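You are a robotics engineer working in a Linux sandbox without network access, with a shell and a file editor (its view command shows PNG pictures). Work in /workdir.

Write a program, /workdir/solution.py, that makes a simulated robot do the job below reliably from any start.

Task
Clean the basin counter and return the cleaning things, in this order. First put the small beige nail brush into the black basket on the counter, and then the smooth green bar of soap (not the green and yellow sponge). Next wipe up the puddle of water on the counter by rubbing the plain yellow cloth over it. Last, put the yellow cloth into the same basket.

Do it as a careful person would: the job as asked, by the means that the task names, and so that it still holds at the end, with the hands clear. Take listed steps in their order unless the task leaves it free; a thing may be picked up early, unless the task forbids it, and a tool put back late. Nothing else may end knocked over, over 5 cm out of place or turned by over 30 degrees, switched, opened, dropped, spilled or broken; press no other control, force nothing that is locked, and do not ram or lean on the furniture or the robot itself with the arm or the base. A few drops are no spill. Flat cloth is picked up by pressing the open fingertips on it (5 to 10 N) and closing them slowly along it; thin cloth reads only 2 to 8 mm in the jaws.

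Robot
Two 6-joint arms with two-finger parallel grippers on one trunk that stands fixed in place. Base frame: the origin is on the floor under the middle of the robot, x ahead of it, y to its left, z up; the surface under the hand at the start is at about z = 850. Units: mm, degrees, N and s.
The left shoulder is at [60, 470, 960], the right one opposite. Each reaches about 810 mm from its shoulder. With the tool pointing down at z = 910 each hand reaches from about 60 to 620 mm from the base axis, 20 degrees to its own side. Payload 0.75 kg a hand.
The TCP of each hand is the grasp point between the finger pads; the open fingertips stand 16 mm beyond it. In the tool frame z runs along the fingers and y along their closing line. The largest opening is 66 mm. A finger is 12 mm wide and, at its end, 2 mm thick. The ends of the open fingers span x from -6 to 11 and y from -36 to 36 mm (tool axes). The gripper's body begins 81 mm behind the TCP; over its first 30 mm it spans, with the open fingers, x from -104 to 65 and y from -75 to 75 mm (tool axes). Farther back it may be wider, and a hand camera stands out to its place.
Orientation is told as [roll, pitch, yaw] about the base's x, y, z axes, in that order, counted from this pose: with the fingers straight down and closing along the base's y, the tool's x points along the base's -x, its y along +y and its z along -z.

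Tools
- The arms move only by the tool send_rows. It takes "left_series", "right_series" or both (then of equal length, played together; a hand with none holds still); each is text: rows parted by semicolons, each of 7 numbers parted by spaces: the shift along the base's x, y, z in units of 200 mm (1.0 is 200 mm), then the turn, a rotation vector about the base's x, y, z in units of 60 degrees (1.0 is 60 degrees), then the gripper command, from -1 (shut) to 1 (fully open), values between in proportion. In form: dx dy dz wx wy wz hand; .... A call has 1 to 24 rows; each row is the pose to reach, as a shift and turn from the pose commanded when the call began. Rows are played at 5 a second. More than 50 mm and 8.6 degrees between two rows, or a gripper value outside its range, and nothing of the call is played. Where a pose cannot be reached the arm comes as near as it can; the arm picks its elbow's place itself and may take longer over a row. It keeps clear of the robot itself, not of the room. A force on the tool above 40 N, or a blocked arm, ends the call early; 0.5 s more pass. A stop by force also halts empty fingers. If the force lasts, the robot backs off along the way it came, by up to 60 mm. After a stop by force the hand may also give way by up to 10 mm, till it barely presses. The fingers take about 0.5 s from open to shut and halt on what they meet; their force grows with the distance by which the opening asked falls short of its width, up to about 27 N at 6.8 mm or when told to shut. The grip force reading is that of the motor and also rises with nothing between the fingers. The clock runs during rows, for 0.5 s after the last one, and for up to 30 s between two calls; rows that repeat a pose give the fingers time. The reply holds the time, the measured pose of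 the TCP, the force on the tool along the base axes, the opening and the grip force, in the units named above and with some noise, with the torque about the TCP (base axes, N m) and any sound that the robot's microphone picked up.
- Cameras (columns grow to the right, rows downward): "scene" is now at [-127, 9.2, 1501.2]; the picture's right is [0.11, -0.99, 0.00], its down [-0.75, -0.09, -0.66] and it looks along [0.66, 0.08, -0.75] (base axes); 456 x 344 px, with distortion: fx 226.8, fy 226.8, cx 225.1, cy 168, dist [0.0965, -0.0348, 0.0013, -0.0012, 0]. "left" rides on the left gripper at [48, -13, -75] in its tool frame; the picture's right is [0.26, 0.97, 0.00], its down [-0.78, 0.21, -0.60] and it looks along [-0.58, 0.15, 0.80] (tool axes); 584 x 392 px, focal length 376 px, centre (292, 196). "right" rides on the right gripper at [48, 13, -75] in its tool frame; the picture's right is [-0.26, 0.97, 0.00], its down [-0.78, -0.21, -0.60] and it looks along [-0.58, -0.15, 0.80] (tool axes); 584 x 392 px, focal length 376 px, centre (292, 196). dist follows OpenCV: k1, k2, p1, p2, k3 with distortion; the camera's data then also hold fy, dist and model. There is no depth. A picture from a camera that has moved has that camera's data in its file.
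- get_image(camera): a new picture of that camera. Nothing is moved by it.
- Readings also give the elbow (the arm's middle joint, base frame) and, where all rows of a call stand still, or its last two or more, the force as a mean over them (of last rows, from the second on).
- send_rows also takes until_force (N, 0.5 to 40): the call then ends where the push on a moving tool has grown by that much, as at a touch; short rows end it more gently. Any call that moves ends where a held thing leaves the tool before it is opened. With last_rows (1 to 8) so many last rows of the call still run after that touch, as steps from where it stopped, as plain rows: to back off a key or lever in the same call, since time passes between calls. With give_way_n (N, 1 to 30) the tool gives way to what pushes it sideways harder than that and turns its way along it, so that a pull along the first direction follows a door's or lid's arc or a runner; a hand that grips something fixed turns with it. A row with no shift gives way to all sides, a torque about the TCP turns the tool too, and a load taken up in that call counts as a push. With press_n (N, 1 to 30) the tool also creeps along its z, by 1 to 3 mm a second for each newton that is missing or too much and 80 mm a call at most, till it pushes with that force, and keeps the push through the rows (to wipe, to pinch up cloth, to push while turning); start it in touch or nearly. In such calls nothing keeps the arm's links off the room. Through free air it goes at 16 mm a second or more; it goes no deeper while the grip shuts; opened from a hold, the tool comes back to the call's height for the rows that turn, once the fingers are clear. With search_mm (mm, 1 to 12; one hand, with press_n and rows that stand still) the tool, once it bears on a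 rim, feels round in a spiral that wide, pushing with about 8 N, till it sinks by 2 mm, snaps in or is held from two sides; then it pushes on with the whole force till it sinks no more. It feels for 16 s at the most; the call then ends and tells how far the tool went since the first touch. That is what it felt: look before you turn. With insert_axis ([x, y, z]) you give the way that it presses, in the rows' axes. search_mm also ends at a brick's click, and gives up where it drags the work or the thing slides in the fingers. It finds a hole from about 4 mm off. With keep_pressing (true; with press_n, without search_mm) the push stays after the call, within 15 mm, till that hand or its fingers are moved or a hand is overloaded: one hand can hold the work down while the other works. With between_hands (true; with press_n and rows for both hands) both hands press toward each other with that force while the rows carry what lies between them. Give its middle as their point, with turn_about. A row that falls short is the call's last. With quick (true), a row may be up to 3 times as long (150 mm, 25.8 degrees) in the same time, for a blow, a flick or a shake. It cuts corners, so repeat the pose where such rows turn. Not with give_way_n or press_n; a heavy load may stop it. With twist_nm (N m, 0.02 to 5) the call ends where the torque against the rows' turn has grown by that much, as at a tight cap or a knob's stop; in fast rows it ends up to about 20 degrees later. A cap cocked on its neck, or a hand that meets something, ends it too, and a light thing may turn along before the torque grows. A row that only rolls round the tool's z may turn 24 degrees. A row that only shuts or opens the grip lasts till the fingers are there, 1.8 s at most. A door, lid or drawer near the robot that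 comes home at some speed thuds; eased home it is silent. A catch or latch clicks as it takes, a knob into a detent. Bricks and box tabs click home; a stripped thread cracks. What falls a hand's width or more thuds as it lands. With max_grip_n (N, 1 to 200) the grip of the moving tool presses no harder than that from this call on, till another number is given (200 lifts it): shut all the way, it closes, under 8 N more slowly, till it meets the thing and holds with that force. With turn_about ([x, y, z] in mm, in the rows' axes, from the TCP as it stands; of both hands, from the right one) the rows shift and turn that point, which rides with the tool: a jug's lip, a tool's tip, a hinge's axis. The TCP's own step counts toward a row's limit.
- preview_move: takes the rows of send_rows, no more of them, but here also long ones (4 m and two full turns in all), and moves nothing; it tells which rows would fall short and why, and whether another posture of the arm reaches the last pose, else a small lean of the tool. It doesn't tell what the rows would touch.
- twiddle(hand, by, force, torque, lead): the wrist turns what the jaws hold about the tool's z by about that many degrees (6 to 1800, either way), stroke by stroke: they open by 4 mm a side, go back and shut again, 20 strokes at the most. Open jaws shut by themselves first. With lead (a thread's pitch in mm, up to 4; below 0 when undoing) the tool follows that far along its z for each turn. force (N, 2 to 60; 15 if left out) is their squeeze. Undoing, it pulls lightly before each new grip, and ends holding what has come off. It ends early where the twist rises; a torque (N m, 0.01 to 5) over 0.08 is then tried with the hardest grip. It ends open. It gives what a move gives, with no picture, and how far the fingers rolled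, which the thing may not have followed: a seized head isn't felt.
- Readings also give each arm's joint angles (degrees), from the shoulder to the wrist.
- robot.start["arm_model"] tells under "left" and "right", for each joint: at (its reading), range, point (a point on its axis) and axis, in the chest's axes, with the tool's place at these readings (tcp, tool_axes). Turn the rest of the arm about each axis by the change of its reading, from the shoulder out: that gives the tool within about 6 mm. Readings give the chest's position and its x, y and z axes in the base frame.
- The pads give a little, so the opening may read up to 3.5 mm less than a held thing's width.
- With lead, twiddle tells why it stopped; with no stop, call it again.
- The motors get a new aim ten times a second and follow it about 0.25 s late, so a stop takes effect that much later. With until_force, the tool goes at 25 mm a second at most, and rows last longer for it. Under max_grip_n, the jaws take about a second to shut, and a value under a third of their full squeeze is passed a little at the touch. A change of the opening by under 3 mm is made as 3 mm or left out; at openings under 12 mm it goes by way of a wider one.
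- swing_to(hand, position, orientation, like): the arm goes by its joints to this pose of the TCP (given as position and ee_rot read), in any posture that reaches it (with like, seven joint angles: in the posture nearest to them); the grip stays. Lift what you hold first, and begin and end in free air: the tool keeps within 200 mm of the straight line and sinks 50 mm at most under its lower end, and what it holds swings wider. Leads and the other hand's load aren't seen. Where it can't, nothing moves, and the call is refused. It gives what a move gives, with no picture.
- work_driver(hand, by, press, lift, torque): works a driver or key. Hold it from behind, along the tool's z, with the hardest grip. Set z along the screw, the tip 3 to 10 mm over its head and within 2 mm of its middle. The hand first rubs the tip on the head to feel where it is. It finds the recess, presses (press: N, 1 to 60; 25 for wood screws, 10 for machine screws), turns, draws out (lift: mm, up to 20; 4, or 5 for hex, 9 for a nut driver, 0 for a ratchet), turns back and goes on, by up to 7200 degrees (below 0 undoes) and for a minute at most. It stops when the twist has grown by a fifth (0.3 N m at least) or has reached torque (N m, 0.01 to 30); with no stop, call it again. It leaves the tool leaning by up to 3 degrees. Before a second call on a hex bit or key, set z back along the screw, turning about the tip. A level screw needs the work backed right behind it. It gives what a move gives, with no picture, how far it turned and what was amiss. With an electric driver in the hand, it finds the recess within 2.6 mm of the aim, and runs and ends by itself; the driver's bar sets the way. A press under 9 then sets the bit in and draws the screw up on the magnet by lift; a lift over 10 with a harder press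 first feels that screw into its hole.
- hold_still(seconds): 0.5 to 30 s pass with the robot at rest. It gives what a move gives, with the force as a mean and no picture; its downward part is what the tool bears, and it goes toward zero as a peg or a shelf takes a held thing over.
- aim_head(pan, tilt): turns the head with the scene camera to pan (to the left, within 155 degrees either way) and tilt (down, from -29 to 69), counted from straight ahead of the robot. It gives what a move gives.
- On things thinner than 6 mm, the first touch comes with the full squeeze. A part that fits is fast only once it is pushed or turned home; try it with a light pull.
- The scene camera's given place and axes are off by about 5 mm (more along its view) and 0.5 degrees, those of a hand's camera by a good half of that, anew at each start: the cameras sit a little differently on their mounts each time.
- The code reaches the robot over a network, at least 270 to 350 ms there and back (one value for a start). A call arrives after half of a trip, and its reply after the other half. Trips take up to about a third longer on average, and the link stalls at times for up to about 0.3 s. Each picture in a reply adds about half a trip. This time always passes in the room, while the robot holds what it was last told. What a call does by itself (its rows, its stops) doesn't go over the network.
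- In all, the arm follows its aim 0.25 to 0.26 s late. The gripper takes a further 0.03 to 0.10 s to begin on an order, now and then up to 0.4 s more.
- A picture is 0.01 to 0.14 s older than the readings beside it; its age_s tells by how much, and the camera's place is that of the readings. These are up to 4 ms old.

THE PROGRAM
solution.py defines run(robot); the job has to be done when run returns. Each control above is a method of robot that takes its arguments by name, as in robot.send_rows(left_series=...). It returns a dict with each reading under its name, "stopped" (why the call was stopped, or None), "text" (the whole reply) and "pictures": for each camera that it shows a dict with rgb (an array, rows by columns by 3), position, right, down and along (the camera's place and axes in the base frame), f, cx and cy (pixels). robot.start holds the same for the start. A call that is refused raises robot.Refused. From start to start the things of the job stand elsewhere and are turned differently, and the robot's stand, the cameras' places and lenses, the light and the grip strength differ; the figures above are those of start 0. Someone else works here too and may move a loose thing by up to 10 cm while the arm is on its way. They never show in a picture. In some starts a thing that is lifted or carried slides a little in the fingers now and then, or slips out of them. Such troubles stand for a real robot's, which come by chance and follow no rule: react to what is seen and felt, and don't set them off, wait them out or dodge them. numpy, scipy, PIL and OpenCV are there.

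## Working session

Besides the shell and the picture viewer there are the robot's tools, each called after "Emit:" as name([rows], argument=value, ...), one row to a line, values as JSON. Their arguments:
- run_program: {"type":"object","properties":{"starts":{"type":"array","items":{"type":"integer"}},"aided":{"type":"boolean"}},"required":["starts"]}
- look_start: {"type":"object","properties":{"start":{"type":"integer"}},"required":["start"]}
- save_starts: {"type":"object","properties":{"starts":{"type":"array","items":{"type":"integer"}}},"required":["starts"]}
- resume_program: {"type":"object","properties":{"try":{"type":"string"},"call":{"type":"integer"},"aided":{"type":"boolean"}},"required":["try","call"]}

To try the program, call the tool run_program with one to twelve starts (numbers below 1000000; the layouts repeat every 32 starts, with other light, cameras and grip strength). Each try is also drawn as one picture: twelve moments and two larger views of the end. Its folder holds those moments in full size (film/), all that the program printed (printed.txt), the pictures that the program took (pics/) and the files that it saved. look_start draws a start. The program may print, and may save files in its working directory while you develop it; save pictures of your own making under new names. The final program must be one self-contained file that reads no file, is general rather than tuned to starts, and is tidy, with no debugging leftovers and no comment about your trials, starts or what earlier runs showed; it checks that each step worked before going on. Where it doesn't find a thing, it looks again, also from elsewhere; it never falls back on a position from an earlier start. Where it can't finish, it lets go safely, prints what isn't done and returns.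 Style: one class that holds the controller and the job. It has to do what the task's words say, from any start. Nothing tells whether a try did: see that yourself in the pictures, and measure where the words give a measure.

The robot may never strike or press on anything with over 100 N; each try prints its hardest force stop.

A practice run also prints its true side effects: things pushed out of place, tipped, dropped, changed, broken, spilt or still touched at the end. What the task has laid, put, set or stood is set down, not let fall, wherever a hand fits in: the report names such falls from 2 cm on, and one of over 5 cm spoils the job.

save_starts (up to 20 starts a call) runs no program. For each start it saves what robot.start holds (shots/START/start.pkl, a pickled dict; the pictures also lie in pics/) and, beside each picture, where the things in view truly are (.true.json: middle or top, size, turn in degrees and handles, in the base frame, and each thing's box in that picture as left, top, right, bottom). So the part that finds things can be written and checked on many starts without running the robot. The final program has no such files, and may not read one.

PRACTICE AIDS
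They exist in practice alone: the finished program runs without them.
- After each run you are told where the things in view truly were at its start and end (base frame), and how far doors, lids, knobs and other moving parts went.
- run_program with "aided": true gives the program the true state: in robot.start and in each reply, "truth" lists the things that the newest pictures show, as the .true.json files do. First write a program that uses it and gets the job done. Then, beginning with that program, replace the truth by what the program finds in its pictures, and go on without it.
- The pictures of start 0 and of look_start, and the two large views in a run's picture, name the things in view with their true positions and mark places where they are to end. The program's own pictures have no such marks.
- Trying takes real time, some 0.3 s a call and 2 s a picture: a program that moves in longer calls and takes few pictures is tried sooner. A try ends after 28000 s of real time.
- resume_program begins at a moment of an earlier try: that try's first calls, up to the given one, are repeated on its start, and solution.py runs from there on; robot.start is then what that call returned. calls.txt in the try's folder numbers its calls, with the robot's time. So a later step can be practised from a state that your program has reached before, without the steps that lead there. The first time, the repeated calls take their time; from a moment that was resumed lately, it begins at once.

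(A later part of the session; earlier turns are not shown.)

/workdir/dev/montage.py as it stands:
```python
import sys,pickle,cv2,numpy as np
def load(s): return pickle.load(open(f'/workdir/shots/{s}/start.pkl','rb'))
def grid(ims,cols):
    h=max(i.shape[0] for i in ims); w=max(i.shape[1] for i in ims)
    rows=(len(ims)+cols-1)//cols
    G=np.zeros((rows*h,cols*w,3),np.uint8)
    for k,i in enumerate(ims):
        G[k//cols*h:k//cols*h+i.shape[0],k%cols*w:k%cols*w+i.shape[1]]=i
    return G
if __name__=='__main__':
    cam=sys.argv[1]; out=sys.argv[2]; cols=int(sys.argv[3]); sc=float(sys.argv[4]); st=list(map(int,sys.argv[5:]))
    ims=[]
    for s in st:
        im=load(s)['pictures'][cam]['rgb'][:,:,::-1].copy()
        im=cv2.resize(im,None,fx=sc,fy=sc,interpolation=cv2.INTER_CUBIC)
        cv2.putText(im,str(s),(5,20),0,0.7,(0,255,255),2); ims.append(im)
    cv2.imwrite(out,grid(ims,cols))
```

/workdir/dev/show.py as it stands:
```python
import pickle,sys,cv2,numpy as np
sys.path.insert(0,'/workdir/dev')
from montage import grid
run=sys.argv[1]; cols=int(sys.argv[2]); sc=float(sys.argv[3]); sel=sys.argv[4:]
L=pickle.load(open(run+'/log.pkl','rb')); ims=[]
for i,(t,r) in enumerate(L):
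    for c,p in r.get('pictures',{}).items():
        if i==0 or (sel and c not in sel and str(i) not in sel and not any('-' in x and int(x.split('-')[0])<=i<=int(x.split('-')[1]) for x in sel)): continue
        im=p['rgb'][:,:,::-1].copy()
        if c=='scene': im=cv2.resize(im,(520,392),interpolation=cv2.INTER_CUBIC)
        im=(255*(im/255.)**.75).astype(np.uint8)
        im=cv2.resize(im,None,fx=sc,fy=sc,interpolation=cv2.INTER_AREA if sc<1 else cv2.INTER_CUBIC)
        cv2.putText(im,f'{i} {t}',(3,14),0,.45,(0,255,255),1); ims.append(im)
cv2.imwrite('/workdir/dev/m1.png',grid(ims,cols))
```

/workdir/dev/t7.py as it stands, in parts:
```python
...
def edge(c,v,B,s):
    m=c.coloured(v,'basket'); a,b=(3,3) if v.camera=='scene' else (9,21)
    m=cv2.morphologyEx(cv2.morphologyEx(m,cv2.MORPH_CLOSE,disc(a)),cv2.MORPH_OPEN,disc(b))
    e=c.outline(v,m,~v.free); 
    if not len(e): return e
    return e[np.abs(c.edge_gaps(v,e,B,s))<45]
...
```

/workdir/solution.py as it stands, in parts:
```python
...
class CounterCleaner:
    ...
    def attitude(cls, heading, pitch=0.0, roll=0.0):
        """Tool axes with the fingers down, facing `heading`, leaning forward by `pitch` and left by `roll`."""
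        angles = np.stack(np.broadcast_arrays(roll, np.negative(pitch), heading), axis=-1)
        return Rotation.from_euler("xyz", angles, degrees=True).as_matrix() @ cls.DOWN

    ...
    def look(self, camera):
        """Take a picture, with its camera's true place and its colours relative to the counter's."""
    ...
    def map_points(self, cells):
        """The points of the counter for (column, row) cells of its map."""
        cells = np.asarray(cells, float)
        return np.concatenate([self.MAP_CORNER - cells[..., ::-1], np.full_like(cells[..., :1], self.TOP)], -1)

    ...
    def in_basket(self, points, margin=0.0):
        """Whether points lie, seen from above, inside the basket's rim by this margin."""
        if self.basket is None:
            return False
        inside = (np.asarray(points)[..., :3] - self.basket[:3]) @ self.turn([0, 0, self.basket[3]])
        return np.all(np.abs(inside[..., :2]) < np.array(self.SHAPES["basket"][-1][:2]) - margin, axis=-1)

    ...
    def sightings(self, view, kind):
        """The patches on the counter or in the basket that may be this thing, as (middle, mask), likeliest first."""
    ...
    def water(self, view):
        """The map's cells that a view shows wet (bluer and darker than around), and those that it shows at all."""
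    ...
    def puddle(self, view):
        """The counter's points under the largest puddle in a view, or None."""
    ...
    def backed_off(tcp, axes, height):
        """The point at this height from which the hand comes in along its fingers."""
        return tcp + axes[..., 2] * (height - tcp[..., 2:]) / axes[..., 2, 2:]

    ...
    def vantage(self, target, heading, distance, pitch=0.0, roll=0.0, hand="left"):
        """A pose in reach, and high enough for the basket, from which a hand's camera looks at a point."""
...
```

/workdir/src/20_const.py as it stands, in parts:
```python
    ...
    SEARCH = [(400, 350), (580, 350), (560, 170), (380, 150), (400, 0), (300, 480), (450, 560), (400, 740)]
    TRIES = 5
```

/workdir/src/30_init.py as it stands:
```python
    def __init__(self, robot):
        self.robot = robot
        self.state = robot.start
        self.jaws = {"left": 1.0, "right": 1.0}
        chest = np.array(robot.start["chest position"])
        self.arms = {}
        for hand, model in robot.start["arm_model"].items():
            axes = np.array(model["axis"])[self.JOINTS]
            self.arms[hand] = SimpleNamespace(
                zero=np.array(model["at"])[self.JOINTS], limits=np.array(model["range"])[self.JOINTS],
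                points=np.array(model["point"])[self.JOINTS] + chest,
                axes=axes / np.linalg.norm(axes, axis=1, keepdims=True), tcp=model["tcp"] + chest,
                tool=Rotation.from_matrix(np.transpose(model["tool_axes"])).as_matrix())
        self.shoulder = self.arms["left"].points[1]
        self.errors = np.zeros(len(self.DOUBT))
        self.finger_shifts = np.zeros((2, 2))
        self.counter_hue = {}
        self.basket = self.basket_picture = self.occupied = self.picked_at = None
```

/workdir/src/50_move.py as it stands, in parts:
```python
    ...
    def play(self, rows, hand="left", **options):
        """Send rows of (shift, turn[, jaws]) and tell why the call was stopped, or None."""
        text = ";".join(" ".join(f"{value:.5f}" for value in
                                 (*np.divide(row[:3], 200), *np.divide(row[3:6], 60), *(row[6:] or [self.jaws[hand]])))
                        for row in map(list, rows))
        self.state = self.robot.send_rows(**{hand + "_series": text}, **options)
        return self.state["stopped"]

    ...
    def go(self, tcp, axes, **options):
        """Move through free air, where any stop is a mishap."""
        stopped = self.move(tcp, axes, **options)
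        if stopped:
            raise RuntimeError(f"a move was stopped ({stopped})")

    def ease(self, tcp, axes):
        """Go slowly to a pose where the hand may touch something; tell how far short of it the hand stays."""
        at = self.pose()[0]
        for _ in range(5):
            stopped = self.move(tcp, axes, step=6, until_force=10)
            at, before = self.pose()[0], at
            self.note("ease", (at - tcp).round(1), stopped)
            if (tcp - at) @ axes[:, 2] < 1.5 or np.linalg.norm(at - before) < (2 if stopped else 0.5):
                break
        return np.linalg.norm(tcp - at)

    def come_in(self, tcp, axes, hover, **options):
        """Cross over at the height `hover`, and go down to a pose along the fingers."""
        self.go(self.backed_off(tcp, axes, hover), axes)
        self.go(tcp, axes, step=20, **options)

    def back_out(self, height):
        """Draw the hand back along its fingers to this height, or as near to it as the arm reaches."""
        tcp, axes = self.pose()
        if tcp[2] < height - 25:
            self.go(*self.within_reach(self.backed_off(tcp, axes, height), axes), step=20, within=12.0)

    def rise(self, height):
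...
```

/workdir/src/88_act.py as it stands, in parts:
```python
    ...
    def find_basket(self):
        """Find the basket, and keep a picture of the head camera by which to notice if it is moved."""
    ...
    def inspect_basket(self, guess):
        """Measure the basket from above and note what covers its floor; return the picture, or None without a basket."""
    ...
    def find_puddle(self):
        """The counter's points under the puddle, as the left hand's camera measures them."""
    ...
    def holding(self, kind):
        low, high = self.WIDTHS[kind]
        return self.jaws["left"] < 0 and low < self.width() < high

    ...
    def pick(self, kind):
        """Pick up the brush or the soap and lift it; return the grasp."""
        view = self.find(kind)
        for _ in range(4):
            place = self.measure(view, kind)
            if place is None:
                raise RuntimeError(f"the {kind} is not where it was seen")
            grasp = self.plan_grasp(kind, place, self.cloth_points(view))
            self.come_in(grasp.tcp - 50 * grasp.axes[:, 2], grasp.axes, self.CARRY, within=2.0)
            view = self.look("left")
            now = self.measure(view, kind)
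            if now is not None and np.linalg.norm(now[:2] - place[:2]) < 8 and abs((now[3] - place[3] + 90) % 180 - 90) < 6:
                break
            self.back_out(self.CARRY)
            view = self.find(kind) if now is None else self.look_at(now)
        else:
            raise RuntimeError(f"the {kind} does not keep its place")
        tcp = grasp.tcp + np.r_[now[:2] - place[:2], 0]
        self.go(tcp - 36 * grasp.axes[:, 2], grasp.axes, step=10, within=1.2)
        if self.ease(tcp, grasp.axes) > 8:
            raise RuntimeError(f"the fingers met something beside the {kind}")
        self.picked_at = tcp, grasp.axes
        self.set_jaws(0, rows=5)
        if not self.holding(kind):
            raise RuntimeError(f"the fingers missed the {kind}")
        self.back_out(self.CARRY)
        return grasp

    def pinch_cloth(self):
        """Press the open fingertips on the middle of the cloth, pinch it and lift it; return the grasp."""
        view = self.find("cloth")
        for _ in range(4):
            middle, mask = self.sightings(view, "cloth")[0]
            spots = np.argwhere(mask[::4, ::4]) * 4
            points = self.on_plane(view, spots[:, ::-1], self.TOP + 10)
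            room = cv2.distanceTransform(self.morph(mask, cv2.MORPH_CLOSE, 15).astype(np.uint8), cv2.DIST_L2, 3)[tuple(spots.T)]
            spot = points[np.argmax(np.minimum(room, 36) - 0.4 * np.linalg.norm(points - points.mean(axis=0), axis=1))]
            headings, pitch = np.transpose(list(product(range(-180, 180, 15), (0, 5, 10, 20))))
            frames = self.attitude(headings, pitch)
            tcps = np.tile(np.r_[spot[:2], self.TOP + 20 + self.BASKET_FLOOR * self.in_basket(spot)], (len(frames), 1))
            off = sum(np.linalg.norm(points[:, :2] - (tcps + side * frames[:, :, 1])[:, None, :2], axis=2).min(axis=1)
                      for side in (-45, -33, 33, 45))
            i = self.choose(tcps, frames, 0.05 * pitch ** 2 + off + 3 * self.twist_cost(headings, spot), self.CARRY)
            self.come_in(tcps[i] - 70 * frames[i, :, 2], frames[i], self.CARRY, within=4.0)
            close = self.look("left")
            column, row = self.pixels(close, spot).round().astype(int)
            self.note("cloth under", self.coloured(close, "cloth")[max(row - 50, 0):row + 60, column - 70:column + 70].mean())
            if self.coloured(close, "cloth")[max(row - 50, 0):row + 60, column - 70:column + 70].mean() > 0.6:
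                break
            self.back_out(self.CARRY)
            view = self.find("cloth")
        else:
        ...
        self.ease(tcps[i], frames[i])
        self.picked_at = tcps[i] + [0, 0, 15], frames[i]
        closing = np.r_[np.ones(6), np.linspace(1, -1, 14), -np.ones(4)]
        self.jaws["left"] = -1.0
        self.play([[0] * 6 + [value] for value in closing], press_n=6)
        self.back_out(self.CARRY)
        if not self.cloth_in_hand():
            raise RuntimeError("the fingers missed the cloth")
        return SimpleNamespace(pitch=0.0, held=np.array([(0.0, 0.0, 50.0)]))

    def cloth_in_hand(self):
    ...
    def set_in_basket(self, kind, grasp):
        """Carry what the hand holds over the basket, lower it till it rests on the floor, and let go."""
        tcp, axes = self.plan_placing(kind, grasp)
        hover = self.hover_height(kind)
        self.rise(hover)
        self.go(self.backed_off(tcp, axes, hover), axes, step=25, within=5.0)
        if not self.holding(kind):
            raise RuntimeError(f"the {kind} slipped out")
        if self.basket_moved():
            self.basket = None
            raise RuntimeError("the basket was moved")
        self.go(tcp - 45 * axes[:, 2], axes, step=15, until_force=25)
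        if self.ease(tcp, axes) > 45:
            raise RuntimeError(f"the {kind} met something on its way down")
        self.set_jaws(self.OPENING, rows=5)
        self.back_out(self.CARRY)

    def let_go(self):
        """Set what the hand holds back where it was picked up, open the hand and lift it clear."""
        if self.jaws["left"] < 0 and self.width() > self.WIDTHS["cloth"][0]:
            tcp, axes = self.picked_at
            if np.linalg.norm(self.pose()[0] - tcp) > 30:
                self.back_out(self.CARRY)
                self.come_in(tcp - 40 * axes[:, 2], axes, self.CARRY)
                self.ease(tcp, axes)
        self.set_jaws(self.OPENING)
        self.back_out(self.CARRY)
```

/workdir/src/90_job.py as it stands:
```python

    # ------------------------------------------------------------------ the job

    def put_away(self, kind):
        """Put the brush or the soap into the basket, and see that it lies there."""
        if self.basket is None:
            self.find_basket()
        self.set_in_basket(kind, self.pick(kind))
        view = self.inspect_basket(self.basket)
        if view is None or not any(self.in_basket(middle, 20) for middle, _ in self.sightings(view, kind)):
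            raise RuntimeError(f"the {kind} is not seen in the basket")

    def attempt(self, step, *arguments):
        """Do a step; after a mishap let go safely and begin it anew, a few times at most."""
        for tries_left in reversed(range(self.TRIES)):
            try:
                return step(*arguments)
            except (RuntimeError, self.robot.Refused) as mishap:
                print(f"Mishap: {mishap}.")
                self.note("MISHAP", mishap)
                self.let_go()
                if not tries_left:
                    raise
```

```bash
cd /workdir && python - <<'EOF'
s=open('src/50_move.py').read()
a=s.index('    def ease'); b=s.index('    def back_out')
s=s[:a]+'''    def ease(self, tcp, axes):
        """Go on along the fingers to a pose in short steps; tell how far short of it the hand stays.

        Each step also makes up the error sideways, so that no joint has to turn back against its friction.
        That friction swamps the force reading; a touch shows instead in steps that stop gaining way.
        """
        left, lag = (tcp - self.pose()[0]) @ axes[:, 2], 0.0
        while left > 1.5 + lag / 3 and lag < 14:
            step = left if left < 15 else 11.0
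            self.go(tcp - (left - step) * axes[:, 2], axes, step=6)
            left, before = (tcp - self.pose()[0]) @ axes[:, 2], left
            lag = max(lag + step - (before - left), 0.0)
            self.note("ease", ((self.pose()[0] - tcp) @ axes).round(1), "lag", round(lag, 1))
        return left

    def come_in(self, tcp, axes, hover):
        """Cross over at the height `hover`, and go down to a pose along the fingers; tell how far short it stays."""
        self.go(self.backed_off(tcp, axes, hover), axes)
        self.go(tcp - 25 * axes[:, 2], axes, step=20)
        return self.ease(tcp, axes)

'''+s[b:]
open('src/50_move.py','w').write(s)
s=open('src/88_act.py').read()
s=s.replace("self.CARRY, within=2.0)","self.CARRY)").replace("self.CARRY, within=4.0)","self.CARRY)")
s=s.replace("        self.go(tcp - 36 * grasp.axes[:, 2], grasp.axes, step=10, within=1.2)\n","")
s=s.replace("self.go(tcp - 45 * axes[:, 2], axes, step=15, until_force=25)","self.go(tcp - 65 * axes[:, 2], axes, step=15)")
s=s.replace('''                self.come_in(tcp - 40 * axes[:, 2], axes, self.CARRY)
                self.ease(tcp, axes)
''','''                self.come_in(tcp, axes, self.CARRY)
''')
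open('src/88_act.py','w').write(s)
s=open('src/30_init.py').read()
s=s.replace("self.picked_at = None\n","self.picked_at = None\n        self.wet = self.watch = None\n")
open('src/30_init.py','w').write(s)
EOF
cat > src/89_wipe.py <<'EOF'

    # ------------------------------------------------------------------ wiping

    def glance(self, pose):
        """A picture of the right hand's camera from this pose, after which that hand makes room again."""
        self.go(*pose, hand="right")
        view = self.look("right")
        self.go(pose[0] + [0, -200, 40], pose[1], hand="right")
        return view

    def set_watch(self, puddle):
        """Choose where the right hand's camera watches the puddle from, and note how far off it maps it."""
        middle = puddle.mean(axis=0)
        self.go(self.LOOKOUTS[1], self.attitude(0, 10))
        for heading, distance in ((80, 400), (65, 380), (95, 430)):
            pose = self.vantage(middle, heading, distance, 15, hand="right")
            seen = self.puddle(self.glance(pose))
            if seen is not None and np.linalg.norm(seen.mean(axis=0) - middle) < 90:
                self.watch = SimpleNamespace(pose=pose, middle=middle, offset=seen.mean(axis=0) - middle)
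                return
        raise RuntimeError("the right hand's camera does not see the puddle")

    def water_left(self):
        """The wet points round where the puddle was."""
        wet, shown = self.water(self.glance(self.watch.pose))
        points = self.map_points(np.stack(np.indices(wet.shape)[::-1], -1)) - self.watch.offset
        distance = np.linalg.norm(points - self.watch.middle, axis=2)
        self.note("water", (wet & (distance < 130)).sum(), shown[distance < 60].mean().round(2))
        if shown[distance < 60].mean() < 0.8:
            raise RuntimeError("the wiped place is hidden from the right hand's camera")
        return points[wet & (distance < 130)]

    def rub(self, wet):
        """Press the cloth on the counter and rub it to and fro over these points, along the counter's edge."""
        low, high = wet.min(axis=0), wet.max(axis=0)
        lanes = np.linspace(low[0], high[0], 2 * int((high[0] - low[0]) / 30 + 1) + 1)
        ends = high[1] + 25, low[1] - 25
        axes = self.attitude(0)
        self.come_in(np.array([lanes[0], ends[0], self.TOP + 22]), axes, self.CARRY)
        self.play([[0] * 6] * 8, press_n=self.WIPE_FORCE)
        for i, x in enumerate(np.r_[lanes, lanes[-1]]):
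            self.go([x, ends[(i + 1) % 2], self.pose()[0][2]], axes, step=12, press_n=self.WIPE_FORCE)
            self.note("rub", self.pose()[0].round(1))
            if not self.holding("cloth"):
                raise RuntimeError("the cloth slipped out")
        self.back_out(self.CARRY)

    def wipe(self):
        """Rub the cloth over the puddle till no water is seen any more."""
        if self.watch is None:
            self.wet = self.find_puddle()
            self.set_watch(self.wet)
        self.pinch_cloth()
        for _ in range(5):
            self.rub(self.wet)
            self.go(self.backed_off(*self.picked_at, self.CARRY), self.attitude(0))
            wet = self.water_left()
            if len(wet) < 30:
                return
            self.wet = wet
        raise RuntimeError("water is still left")
EOF
cat >> src/90_job.py <<'EOF'

    def put_cloth_away(self):
        """Put the cloth into the basket, and see that all of it lies there."""
        if self.basket is None:
            self.find_basket()
        if not self.holding("cloth"):
            self.pinch_cloth()
        self.set_in_basket("cloth", SimpleNamespace(pitch=0.0, held=np.array([(0.0, 0.0, 55.0)])))
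        view = self.inspect_basket(self.basket)
        if view is None or not any(self.in_basket(middle, 20) for middle, _ in self.sightings(view, "cloth")):
            raise RuntimeError("the cloth is not seen in the basket")

    def run(self):
        """Do the steps in their order, and stop at one that cannot be done."""
        steps = [("look over the counter", self.survey),
                 ("put the nail brush into the basket", self.put_away, "brush"),
                 ("put the soap into the basket", self.put_away, "soap"),
                 ("wipe up the puddle", self.wipe),
                 ("put the cloth into the basket", self.put_cloth_away)]
        try:
            while steps:
                self.attempt(*steps[0][1:])
                steps.pop(0)
            print("All done.")
        except (RuntimeError, self.robot.Refused):
            print("Not done: " + "; ".join(step[0] for step in steps) + ".")
EOF
sed -i 's/^    TRIES = 5/    WIPE_FORCE = 5.0\n    TRIES = 5/' src/20_const.py
python - <<'EOF'
s=open('/workdir/src/88_act.py').read()
s=s.replace('''        return SimpleNamespace(pitch=0.0, held=np.array([(0.0, 0.0, 50.0)]))
''','').replace('pinch it and lift it; return the grasp.','pinch it and lift it.')
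open('/workdir/src/88_act.py','w').write(s)
EOF
echo 'def run(robot): _spy(robot,lambda c: c.run())' > dev/full.py
cat > dev/build.sh <<'EOF'
cd /workdir; cat src/*.py dev/hooks.py ${1:-dev/full.py} > solution.py; python -c "import solution"
EOF
cat > dev/mv.sh <<'EOF'
# usage: mv.sh run from to
awk -v a=${2:-0} -v b=${3:-9999} '{n=($1=="#")?$2:$1} n>=a && n<=b' /workdir/runs/$1/moves.txt | sed 's/left_//g; s/np.float64//g; s/ q3 [0-9.]*//; s/^ *//; s/  */ /g' | cut -c1-${4:-170}
EOF
sh dev/build.sh
```

```text
(no output)
```

Emit:
run_program(starts=[0], aided=true)

```text
start 0: the program ran to its end; ended at 343 s after 154 calls; force stops 0; side effects: none; picture: runs/014_start0/film.png
truly, at the start (base frame, mm): nail brush middle [363.0, 419.0, 867.0], turned -179.0 degrees; bar of soap middle [643.0, 248.0, 865.0], turned -154.0 degrees; yellow duster middle [417.0, 268.0, 865.0], its own corners [[361.0, 261.0, 851.0], [428.0, 270.0, 851.0], [545.0, 247.0, 852.0], [392.0, 368.0, 852.0]], 42% lying open; cleaning basket middle [423.0, 671.0, 923.0], turned -20.0 degrees
truly, at the end (base frame, mm): nail brush middle [463.0, 640.0, 871.0], turned -110.0 degrees; cleaning basket top [423.0, 671.0, 854.0], turned -20.0 degrees; bar of soap middle [415.0, 702.0, 869.0], turned -111.0 degrees; yellow duster middle [412.0, 670.0, 891.0], its own corners [[372.0, 653.0, 855.0], [400.0, 715.0, 855.0], [445.0, 630.0, 889.0], [408.0, 700.0, 886.0]], 20% lying open; cleaning basket middle [423.0, 671.0, 923.0], turned -20.0 degrees; checked cloth middle [302.0, 730.0, 871.0], its own corners [[401.0, 797.0, 867.0], [316.0, 608.0, 855.0], [288.0, 638.0, 858.0], [381.0, 813.0, 904.0]], 44% lying open
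truly, parts that move: glass spray trigger turns from 0 (shut) to 20 (open) degrees: -0 at the start, -0 to -0 on the way, -0 at the end; top left drawer slides from 0 (shut) to 420 (open) mm: 0 at the start, 0 to 0 on the way, 0 at the end; fan switch turns from 8 (shut) to -8 (open) degrees: 8 at the start, 8 to 8 on the way, 8 at the end; mirror light switch turns from 8 (shut) to -8 (open) degrees: -8 at the start, -8 to -8 on the way, -8 at the end; room light switch turns from 8 (shut) to -8 (open) degrees: -8 at the start, -8 to -8 on the way, -8 at the end; basin tap turns from 0 (shut) to 90 (open) degrees: 0 at the start, 0 to 0 on the way, 0 at the end; left cupboard door turns from 0 (shut) to 100 (open) degrees: 0 at the start, 0 to 0 on the way, 0 at the end
All done.
```

```bash
cd /workdir; sh dev/mv.sh 014_start0 30 999 130 | grep '^#' | grep -v 'basket \[' | tr '\n' ';' | sed 's/# //g'; echo; sh dev/mv.sh 014_start0 108 140 150 | grep -v '^#'; python dev/show.py runs/014_start0 5 0.55 31-200
```

```text
31 measure brush [3.685e+02 4.196e+02 8.500e+02 8.000e-01] 1.0 270;31 chosen [368.5 419.6 873. ] [0. 0. 1.] room [43.] reach 426.0 cost 0.0;34 ease [ -0.2 0.6 -18.1] lag 0.0;35 ease [ 0.7 -0.5 -7. ] lag 0.0;36 ease [ 0.8 -0.7 0.9] lag 0.0;37 measure brush [368.8 420.1 850. 1.4] 1.0 483;38 ease [ -0.9 -0.3 -38.8] lag 0.7;39 ease [ -1. -0.4 -28. ] lag 0.9;40 ease [ 1. 0.2 -16.7] lag 0.6;41 ease [ 0.3 0.4 -6.1] lag 1.0;42 ease [1. 0.3 0.8] lag 0.2;44 chosen [469. 642.4 877. ] [ 0. 0. 70.] room [22.] reach 530.0 cost -12.2;47 basket change 0 2531 4290;49 ease [ -0.4 -0. -57.5] lag 0.0;50 ease [ -0.4 0. -48.2] lag 1.7;51 ease [ -0.4 0.6 -36.7] lag 1.2;52 ease [ 0.1 -0.3 -24.1] lag 0.0;53 ease [ -0.3 -1.1 -14.2] lag 1.1;54 ease [ 0.5 -0.1 -0.6] lag 1.7;62 measure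 soap [648.6 249.1 850. 26.3] 1.0 231;62 chosen [643.8 247.8 875.4] [ -5. -25. 26.] room [200.] reach 566.0 cost 7.6;65 ease [ 1.1 3.5 -21.9] lag 0.0;66 ease [ 1.7 0.7 -10.3] lag 0.0;67 ease [-2.6 -1.4 -2.1] lag 2.1;68 measure soap [648.4 249.2 850. 26.7] 1.0 377;69 ease [ -0.2 -1.2 -42.2] lag 1.1;70 ease [ 2.4 1.3 -28.5] lag 0.0;71 ease [ 0.4 1.7 -17.2] lag 0.0;72 ease [ 0.7 -0.1 -5.2] lag 0.0;73 ease [-0.3 0.2 -1. ] lag 1.0;76 chosen [416.9 701. 882.9] [ 0. -20. 69.] room [20.] reach 431.0 cost 4.4;80 basket change 0 2374 4291;82 ease [ 0.8 -0.3 -54.2] lag 0.0;83 ease [ -0.1 0. -43.3] lag 0.1;84 ease [ 0.1 1. -31.3] lag 0.0;85 ease [ 1.4 0.1 -19.8] lag 0.0;86 ease [ 0.3 0.7 -8.3] lag 0.0;87 ease [-1.2 -0.4 -0.8] lag 0.8;102 chosen [429.7 285. 870. ] [0. 0. 0.] room [151.] reach 505.0 cost 3.9;105 ease [ -0.2 1.1 -19.4] lag 0.0;106 ease [-0.4 1.1 -9.1] lag 0.7;107 ease [-0. 1.1 0.7] lag 0.0;108 cloth under 0.9752597402597403;109 ease [ -0.3 -1.4 -58.8] lag 0.5;110 ease [ 1.5 -0.7 -46.1] lag 0.0;111 ease [ -1.1 -0.6 -37.2] lag 2.1;112 ease [ -0.2 0.3 -24.7] lag 0.6;113 ease [ 0.3 0.9 -14.3] lag 1.2;114 ease [-0.8 -0.1 -0.6] lag 1.8;118 cloth in hand 3.2 0.6682051282051282 295 116;121 ease [ 2.6 1.7 -24.1] lag 0.0;122 ease [ -0.7 -0.6 -14.4] lag 1.3;123 ease [-2.4 -1.8 -3.2] lag 4.5;124 ease [-0.9 0.4 0.7] lag 3.8;126 rub [334.7 53.5 870.2];127 rub [338.4 174.2 869.9];128 rub [361.5 59.1 869.5];129 rub [365.8 174.9 869.8];130 rub [387.5 59.8 869.6];131 rub [390.8 173.4 869.8];132 rub [414.5 60.5 869.7];133 rub [403.5 172.6 869.7];139 water 0 1.0;139 chosen [426.9 671.7 909. ] [ 0. 0. -21.] room [40.] reach 579.0 cost 1.4;142 basket change 0 2319 4297;144 ease [ 0.2 -0.6 -53. ] lag 1.8;145 ease [ 0. -0.2 -46.8] lag 6.6;146 ease [ 0.7 0. -36.1] lag 6.9;147 ease [ -0.6 -0.3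 -26.5] lag 8.2;148 ease [ -1.5 0.3 -14.4] lag 7.1;149 ease [-0.3 -0.8 -0.1] lag 7.2;
109 go<ease l 217.9 [423.5, 285.1, 928.5] [0.2, 1.2, 1.1] F [3.9, -1.2, 8.1] w 63.8 0.1 
110 go<ease l 219.7 [421.7, 285.9, 915.8] [0.3, 1.5, 1.1] F [-5.0, 1.6, 1.4] w 63.8 0.0 
111 go<ease l 221.6 [424.2, 286.0, 906.9] [0.3, 1.5, 1.1] F [2.7, -2.6, 7.0] w 63.8 0.0 
112 go<ease l 223.5 [423.3, 287.0, 894.4] [0.3, 1.5, 1.1] F [2.9, -2.7, 7.2] w 63.8 0.0 
113 go<ease l 225.4 [422.7, 287.6, 884.0] [0.3, 1.5, 1.1] F [3.1, -2.3, 6.7] w 63.8 0.1 
114 go<ease l 227.4 [423.7, 286.7, 870.3] [0.1, 1.3, 0.7] F [5.0, -1.0, 8.3] w 63.5 0.1 
115 pinch_cloth<wipe l 238.3 [424.0, 283.7, 869.3] [-0.4, 0.8, 0.9] F [2.2, -2.3, 11.6] w 5.8 4.8 {'press_n': 6} 
116 go<back_out l 241.8 [421.7, 287.4, 1027.9] [1.3, 3.7, 0.4] F [-2.4, 0.1, -10.6] w 3.2 27.3 
117 go<back_out l 243.6 [424.5, 285.2, 1050.2] [-0.5, 0.7, 0.7] F [1.8, -0.5, -7.7] w 3.2 27.3 
119 go<come_in l 246.4 [325.4, 188.4, 1055.6] [0.5, 0.1, 0.9] F [12.2, -11.2, 5.3] w 3.2 27.3 
120 go<come_in l 249.5 [323.5, 190.5, 909.5] [-0.3, 0.0, 1.0] F [3.0, -3.2, 7.0] w 3.2 27.2 
121 go<ease l 251.3 [322.6, 191.6, 895.8] [0.9, 1.4, 1.0] F [-4.8, 4.9, 3.6] w 3.2 26.9 
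122 go<ease l 253.2 [325.9, 189.4, 886.1] [0.8, 1.3, 1.2] F [-1.0, 0.7, 4.7] w 3.2 27.1 
123 go<ease l 255.2 [327.6, 188.3, 874.9] [0.5, 1.0, 1.3] F [2.0, -3.3, 7.7] w 3.2 27.4 
124 go<ease l 256.9 [326.0, 190.5, 871.0] [0.6, 1.1, 1.3] F [4.1, -4.5, 8.4] w 3.2 27.2 
125 rub<wipe l 259.4 [326.1, 190.4, 870.2] [0.4, 1.0, 1.3] F [2.4, -2.5, 10.8] w 3.2 26.3 {'press_n': 5.0} 
126 go<rub l 263.2 [330.0, 58.0, 869.9] [0.9, 0.6, 1.5] F [-8.6, 19.5, 9.7] w 3.2 27.3 {'press_n': 5.0} 
127 go<rub l 267.1 [332.6, 178.3, 869.7] [0.6, 1.7, 0.5] F [10.4, -15.2, 11.4] w 3.2 26.9 {'press_n': 5.0} 
128 go<rub l 270.8 [356.6, 63.2, 869.3] [1.2, 1.1, 1.6] F [-11.4, 19.5, 10.1] w 3.2 26.8 {'press_n': 5.0} 
129 go<rub l 274.4 [359.9, 178.6, 869.6] [0.6, 1.7, 0.5] F [9.2, -14.3, 10.8] w 3.2 27.1 {'press_n': 5.0} 
130 go<rub l 278.1 [382.5, 63.6, 869.4] [0.9, 0.8, 1.7] F [-11.4, 20.3, 10.4] w 3.2 26.6 {'press_n': 5.0} 
131 go<rub l 281.8 [384.8, 176.8, 869.6] [0.3, 1.5, 0.7] F [11.5, -14.8, 9.7] w 3.2 26.9 {'press_n': 5.0} 
132 go<rub l 285.4 [409.5, 64.0, 869.5] [1.1, 1.0, 1.3] F [-13.5, 21.5, 9.2] w 3.2 26.5 {'press_n': 5.0} 
133 go<rub l 289.1 [397.5, 175.8, 869.5] [0.4, 1.8, 0.7] F [12.8, -15.5, 10.8] w 3.2 27.7 {'press_n': 5.0} 
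134 go<back_out l 292.5 [400.8, 182.7, 1028.7] [2.4, 4.1, 0.7] F [-4.5, 2.6, -10.5] w 3.2 27.1 
135 go<back_out l 294.4 [401.5, 176.5, 1049.0] [0.6, 1.9, 0.5] F [2.2, -0.5, -7.2] w 3.2 27.3 
136 go<wipe l 296.6 [426.4, 283.5, 1057.8] [-0.4, 1.0, 0.8] F [18.8, -10.8, 7.7] w 3.2 27.0 
137 go<glance r 299.3 [296.6, -83.8, 1078.1] [-0.4, -14.6, 80.4] F [-8.0, -14.7, -6.7] w 66.0 0.1 
139 go<glance r 302.5 [299.8, -273.9, 1112.2] [0.6, -15.1, 79.8] F [9.9, 8.3, 5.3] w 66.0 0.0 
140 go<rise l 306.0 [423.3, 284.7, 1168.9] [-1.3, -0.3, 0.6] F [-20.2, 9.1, -19.0] w 3.2 27.5 
```

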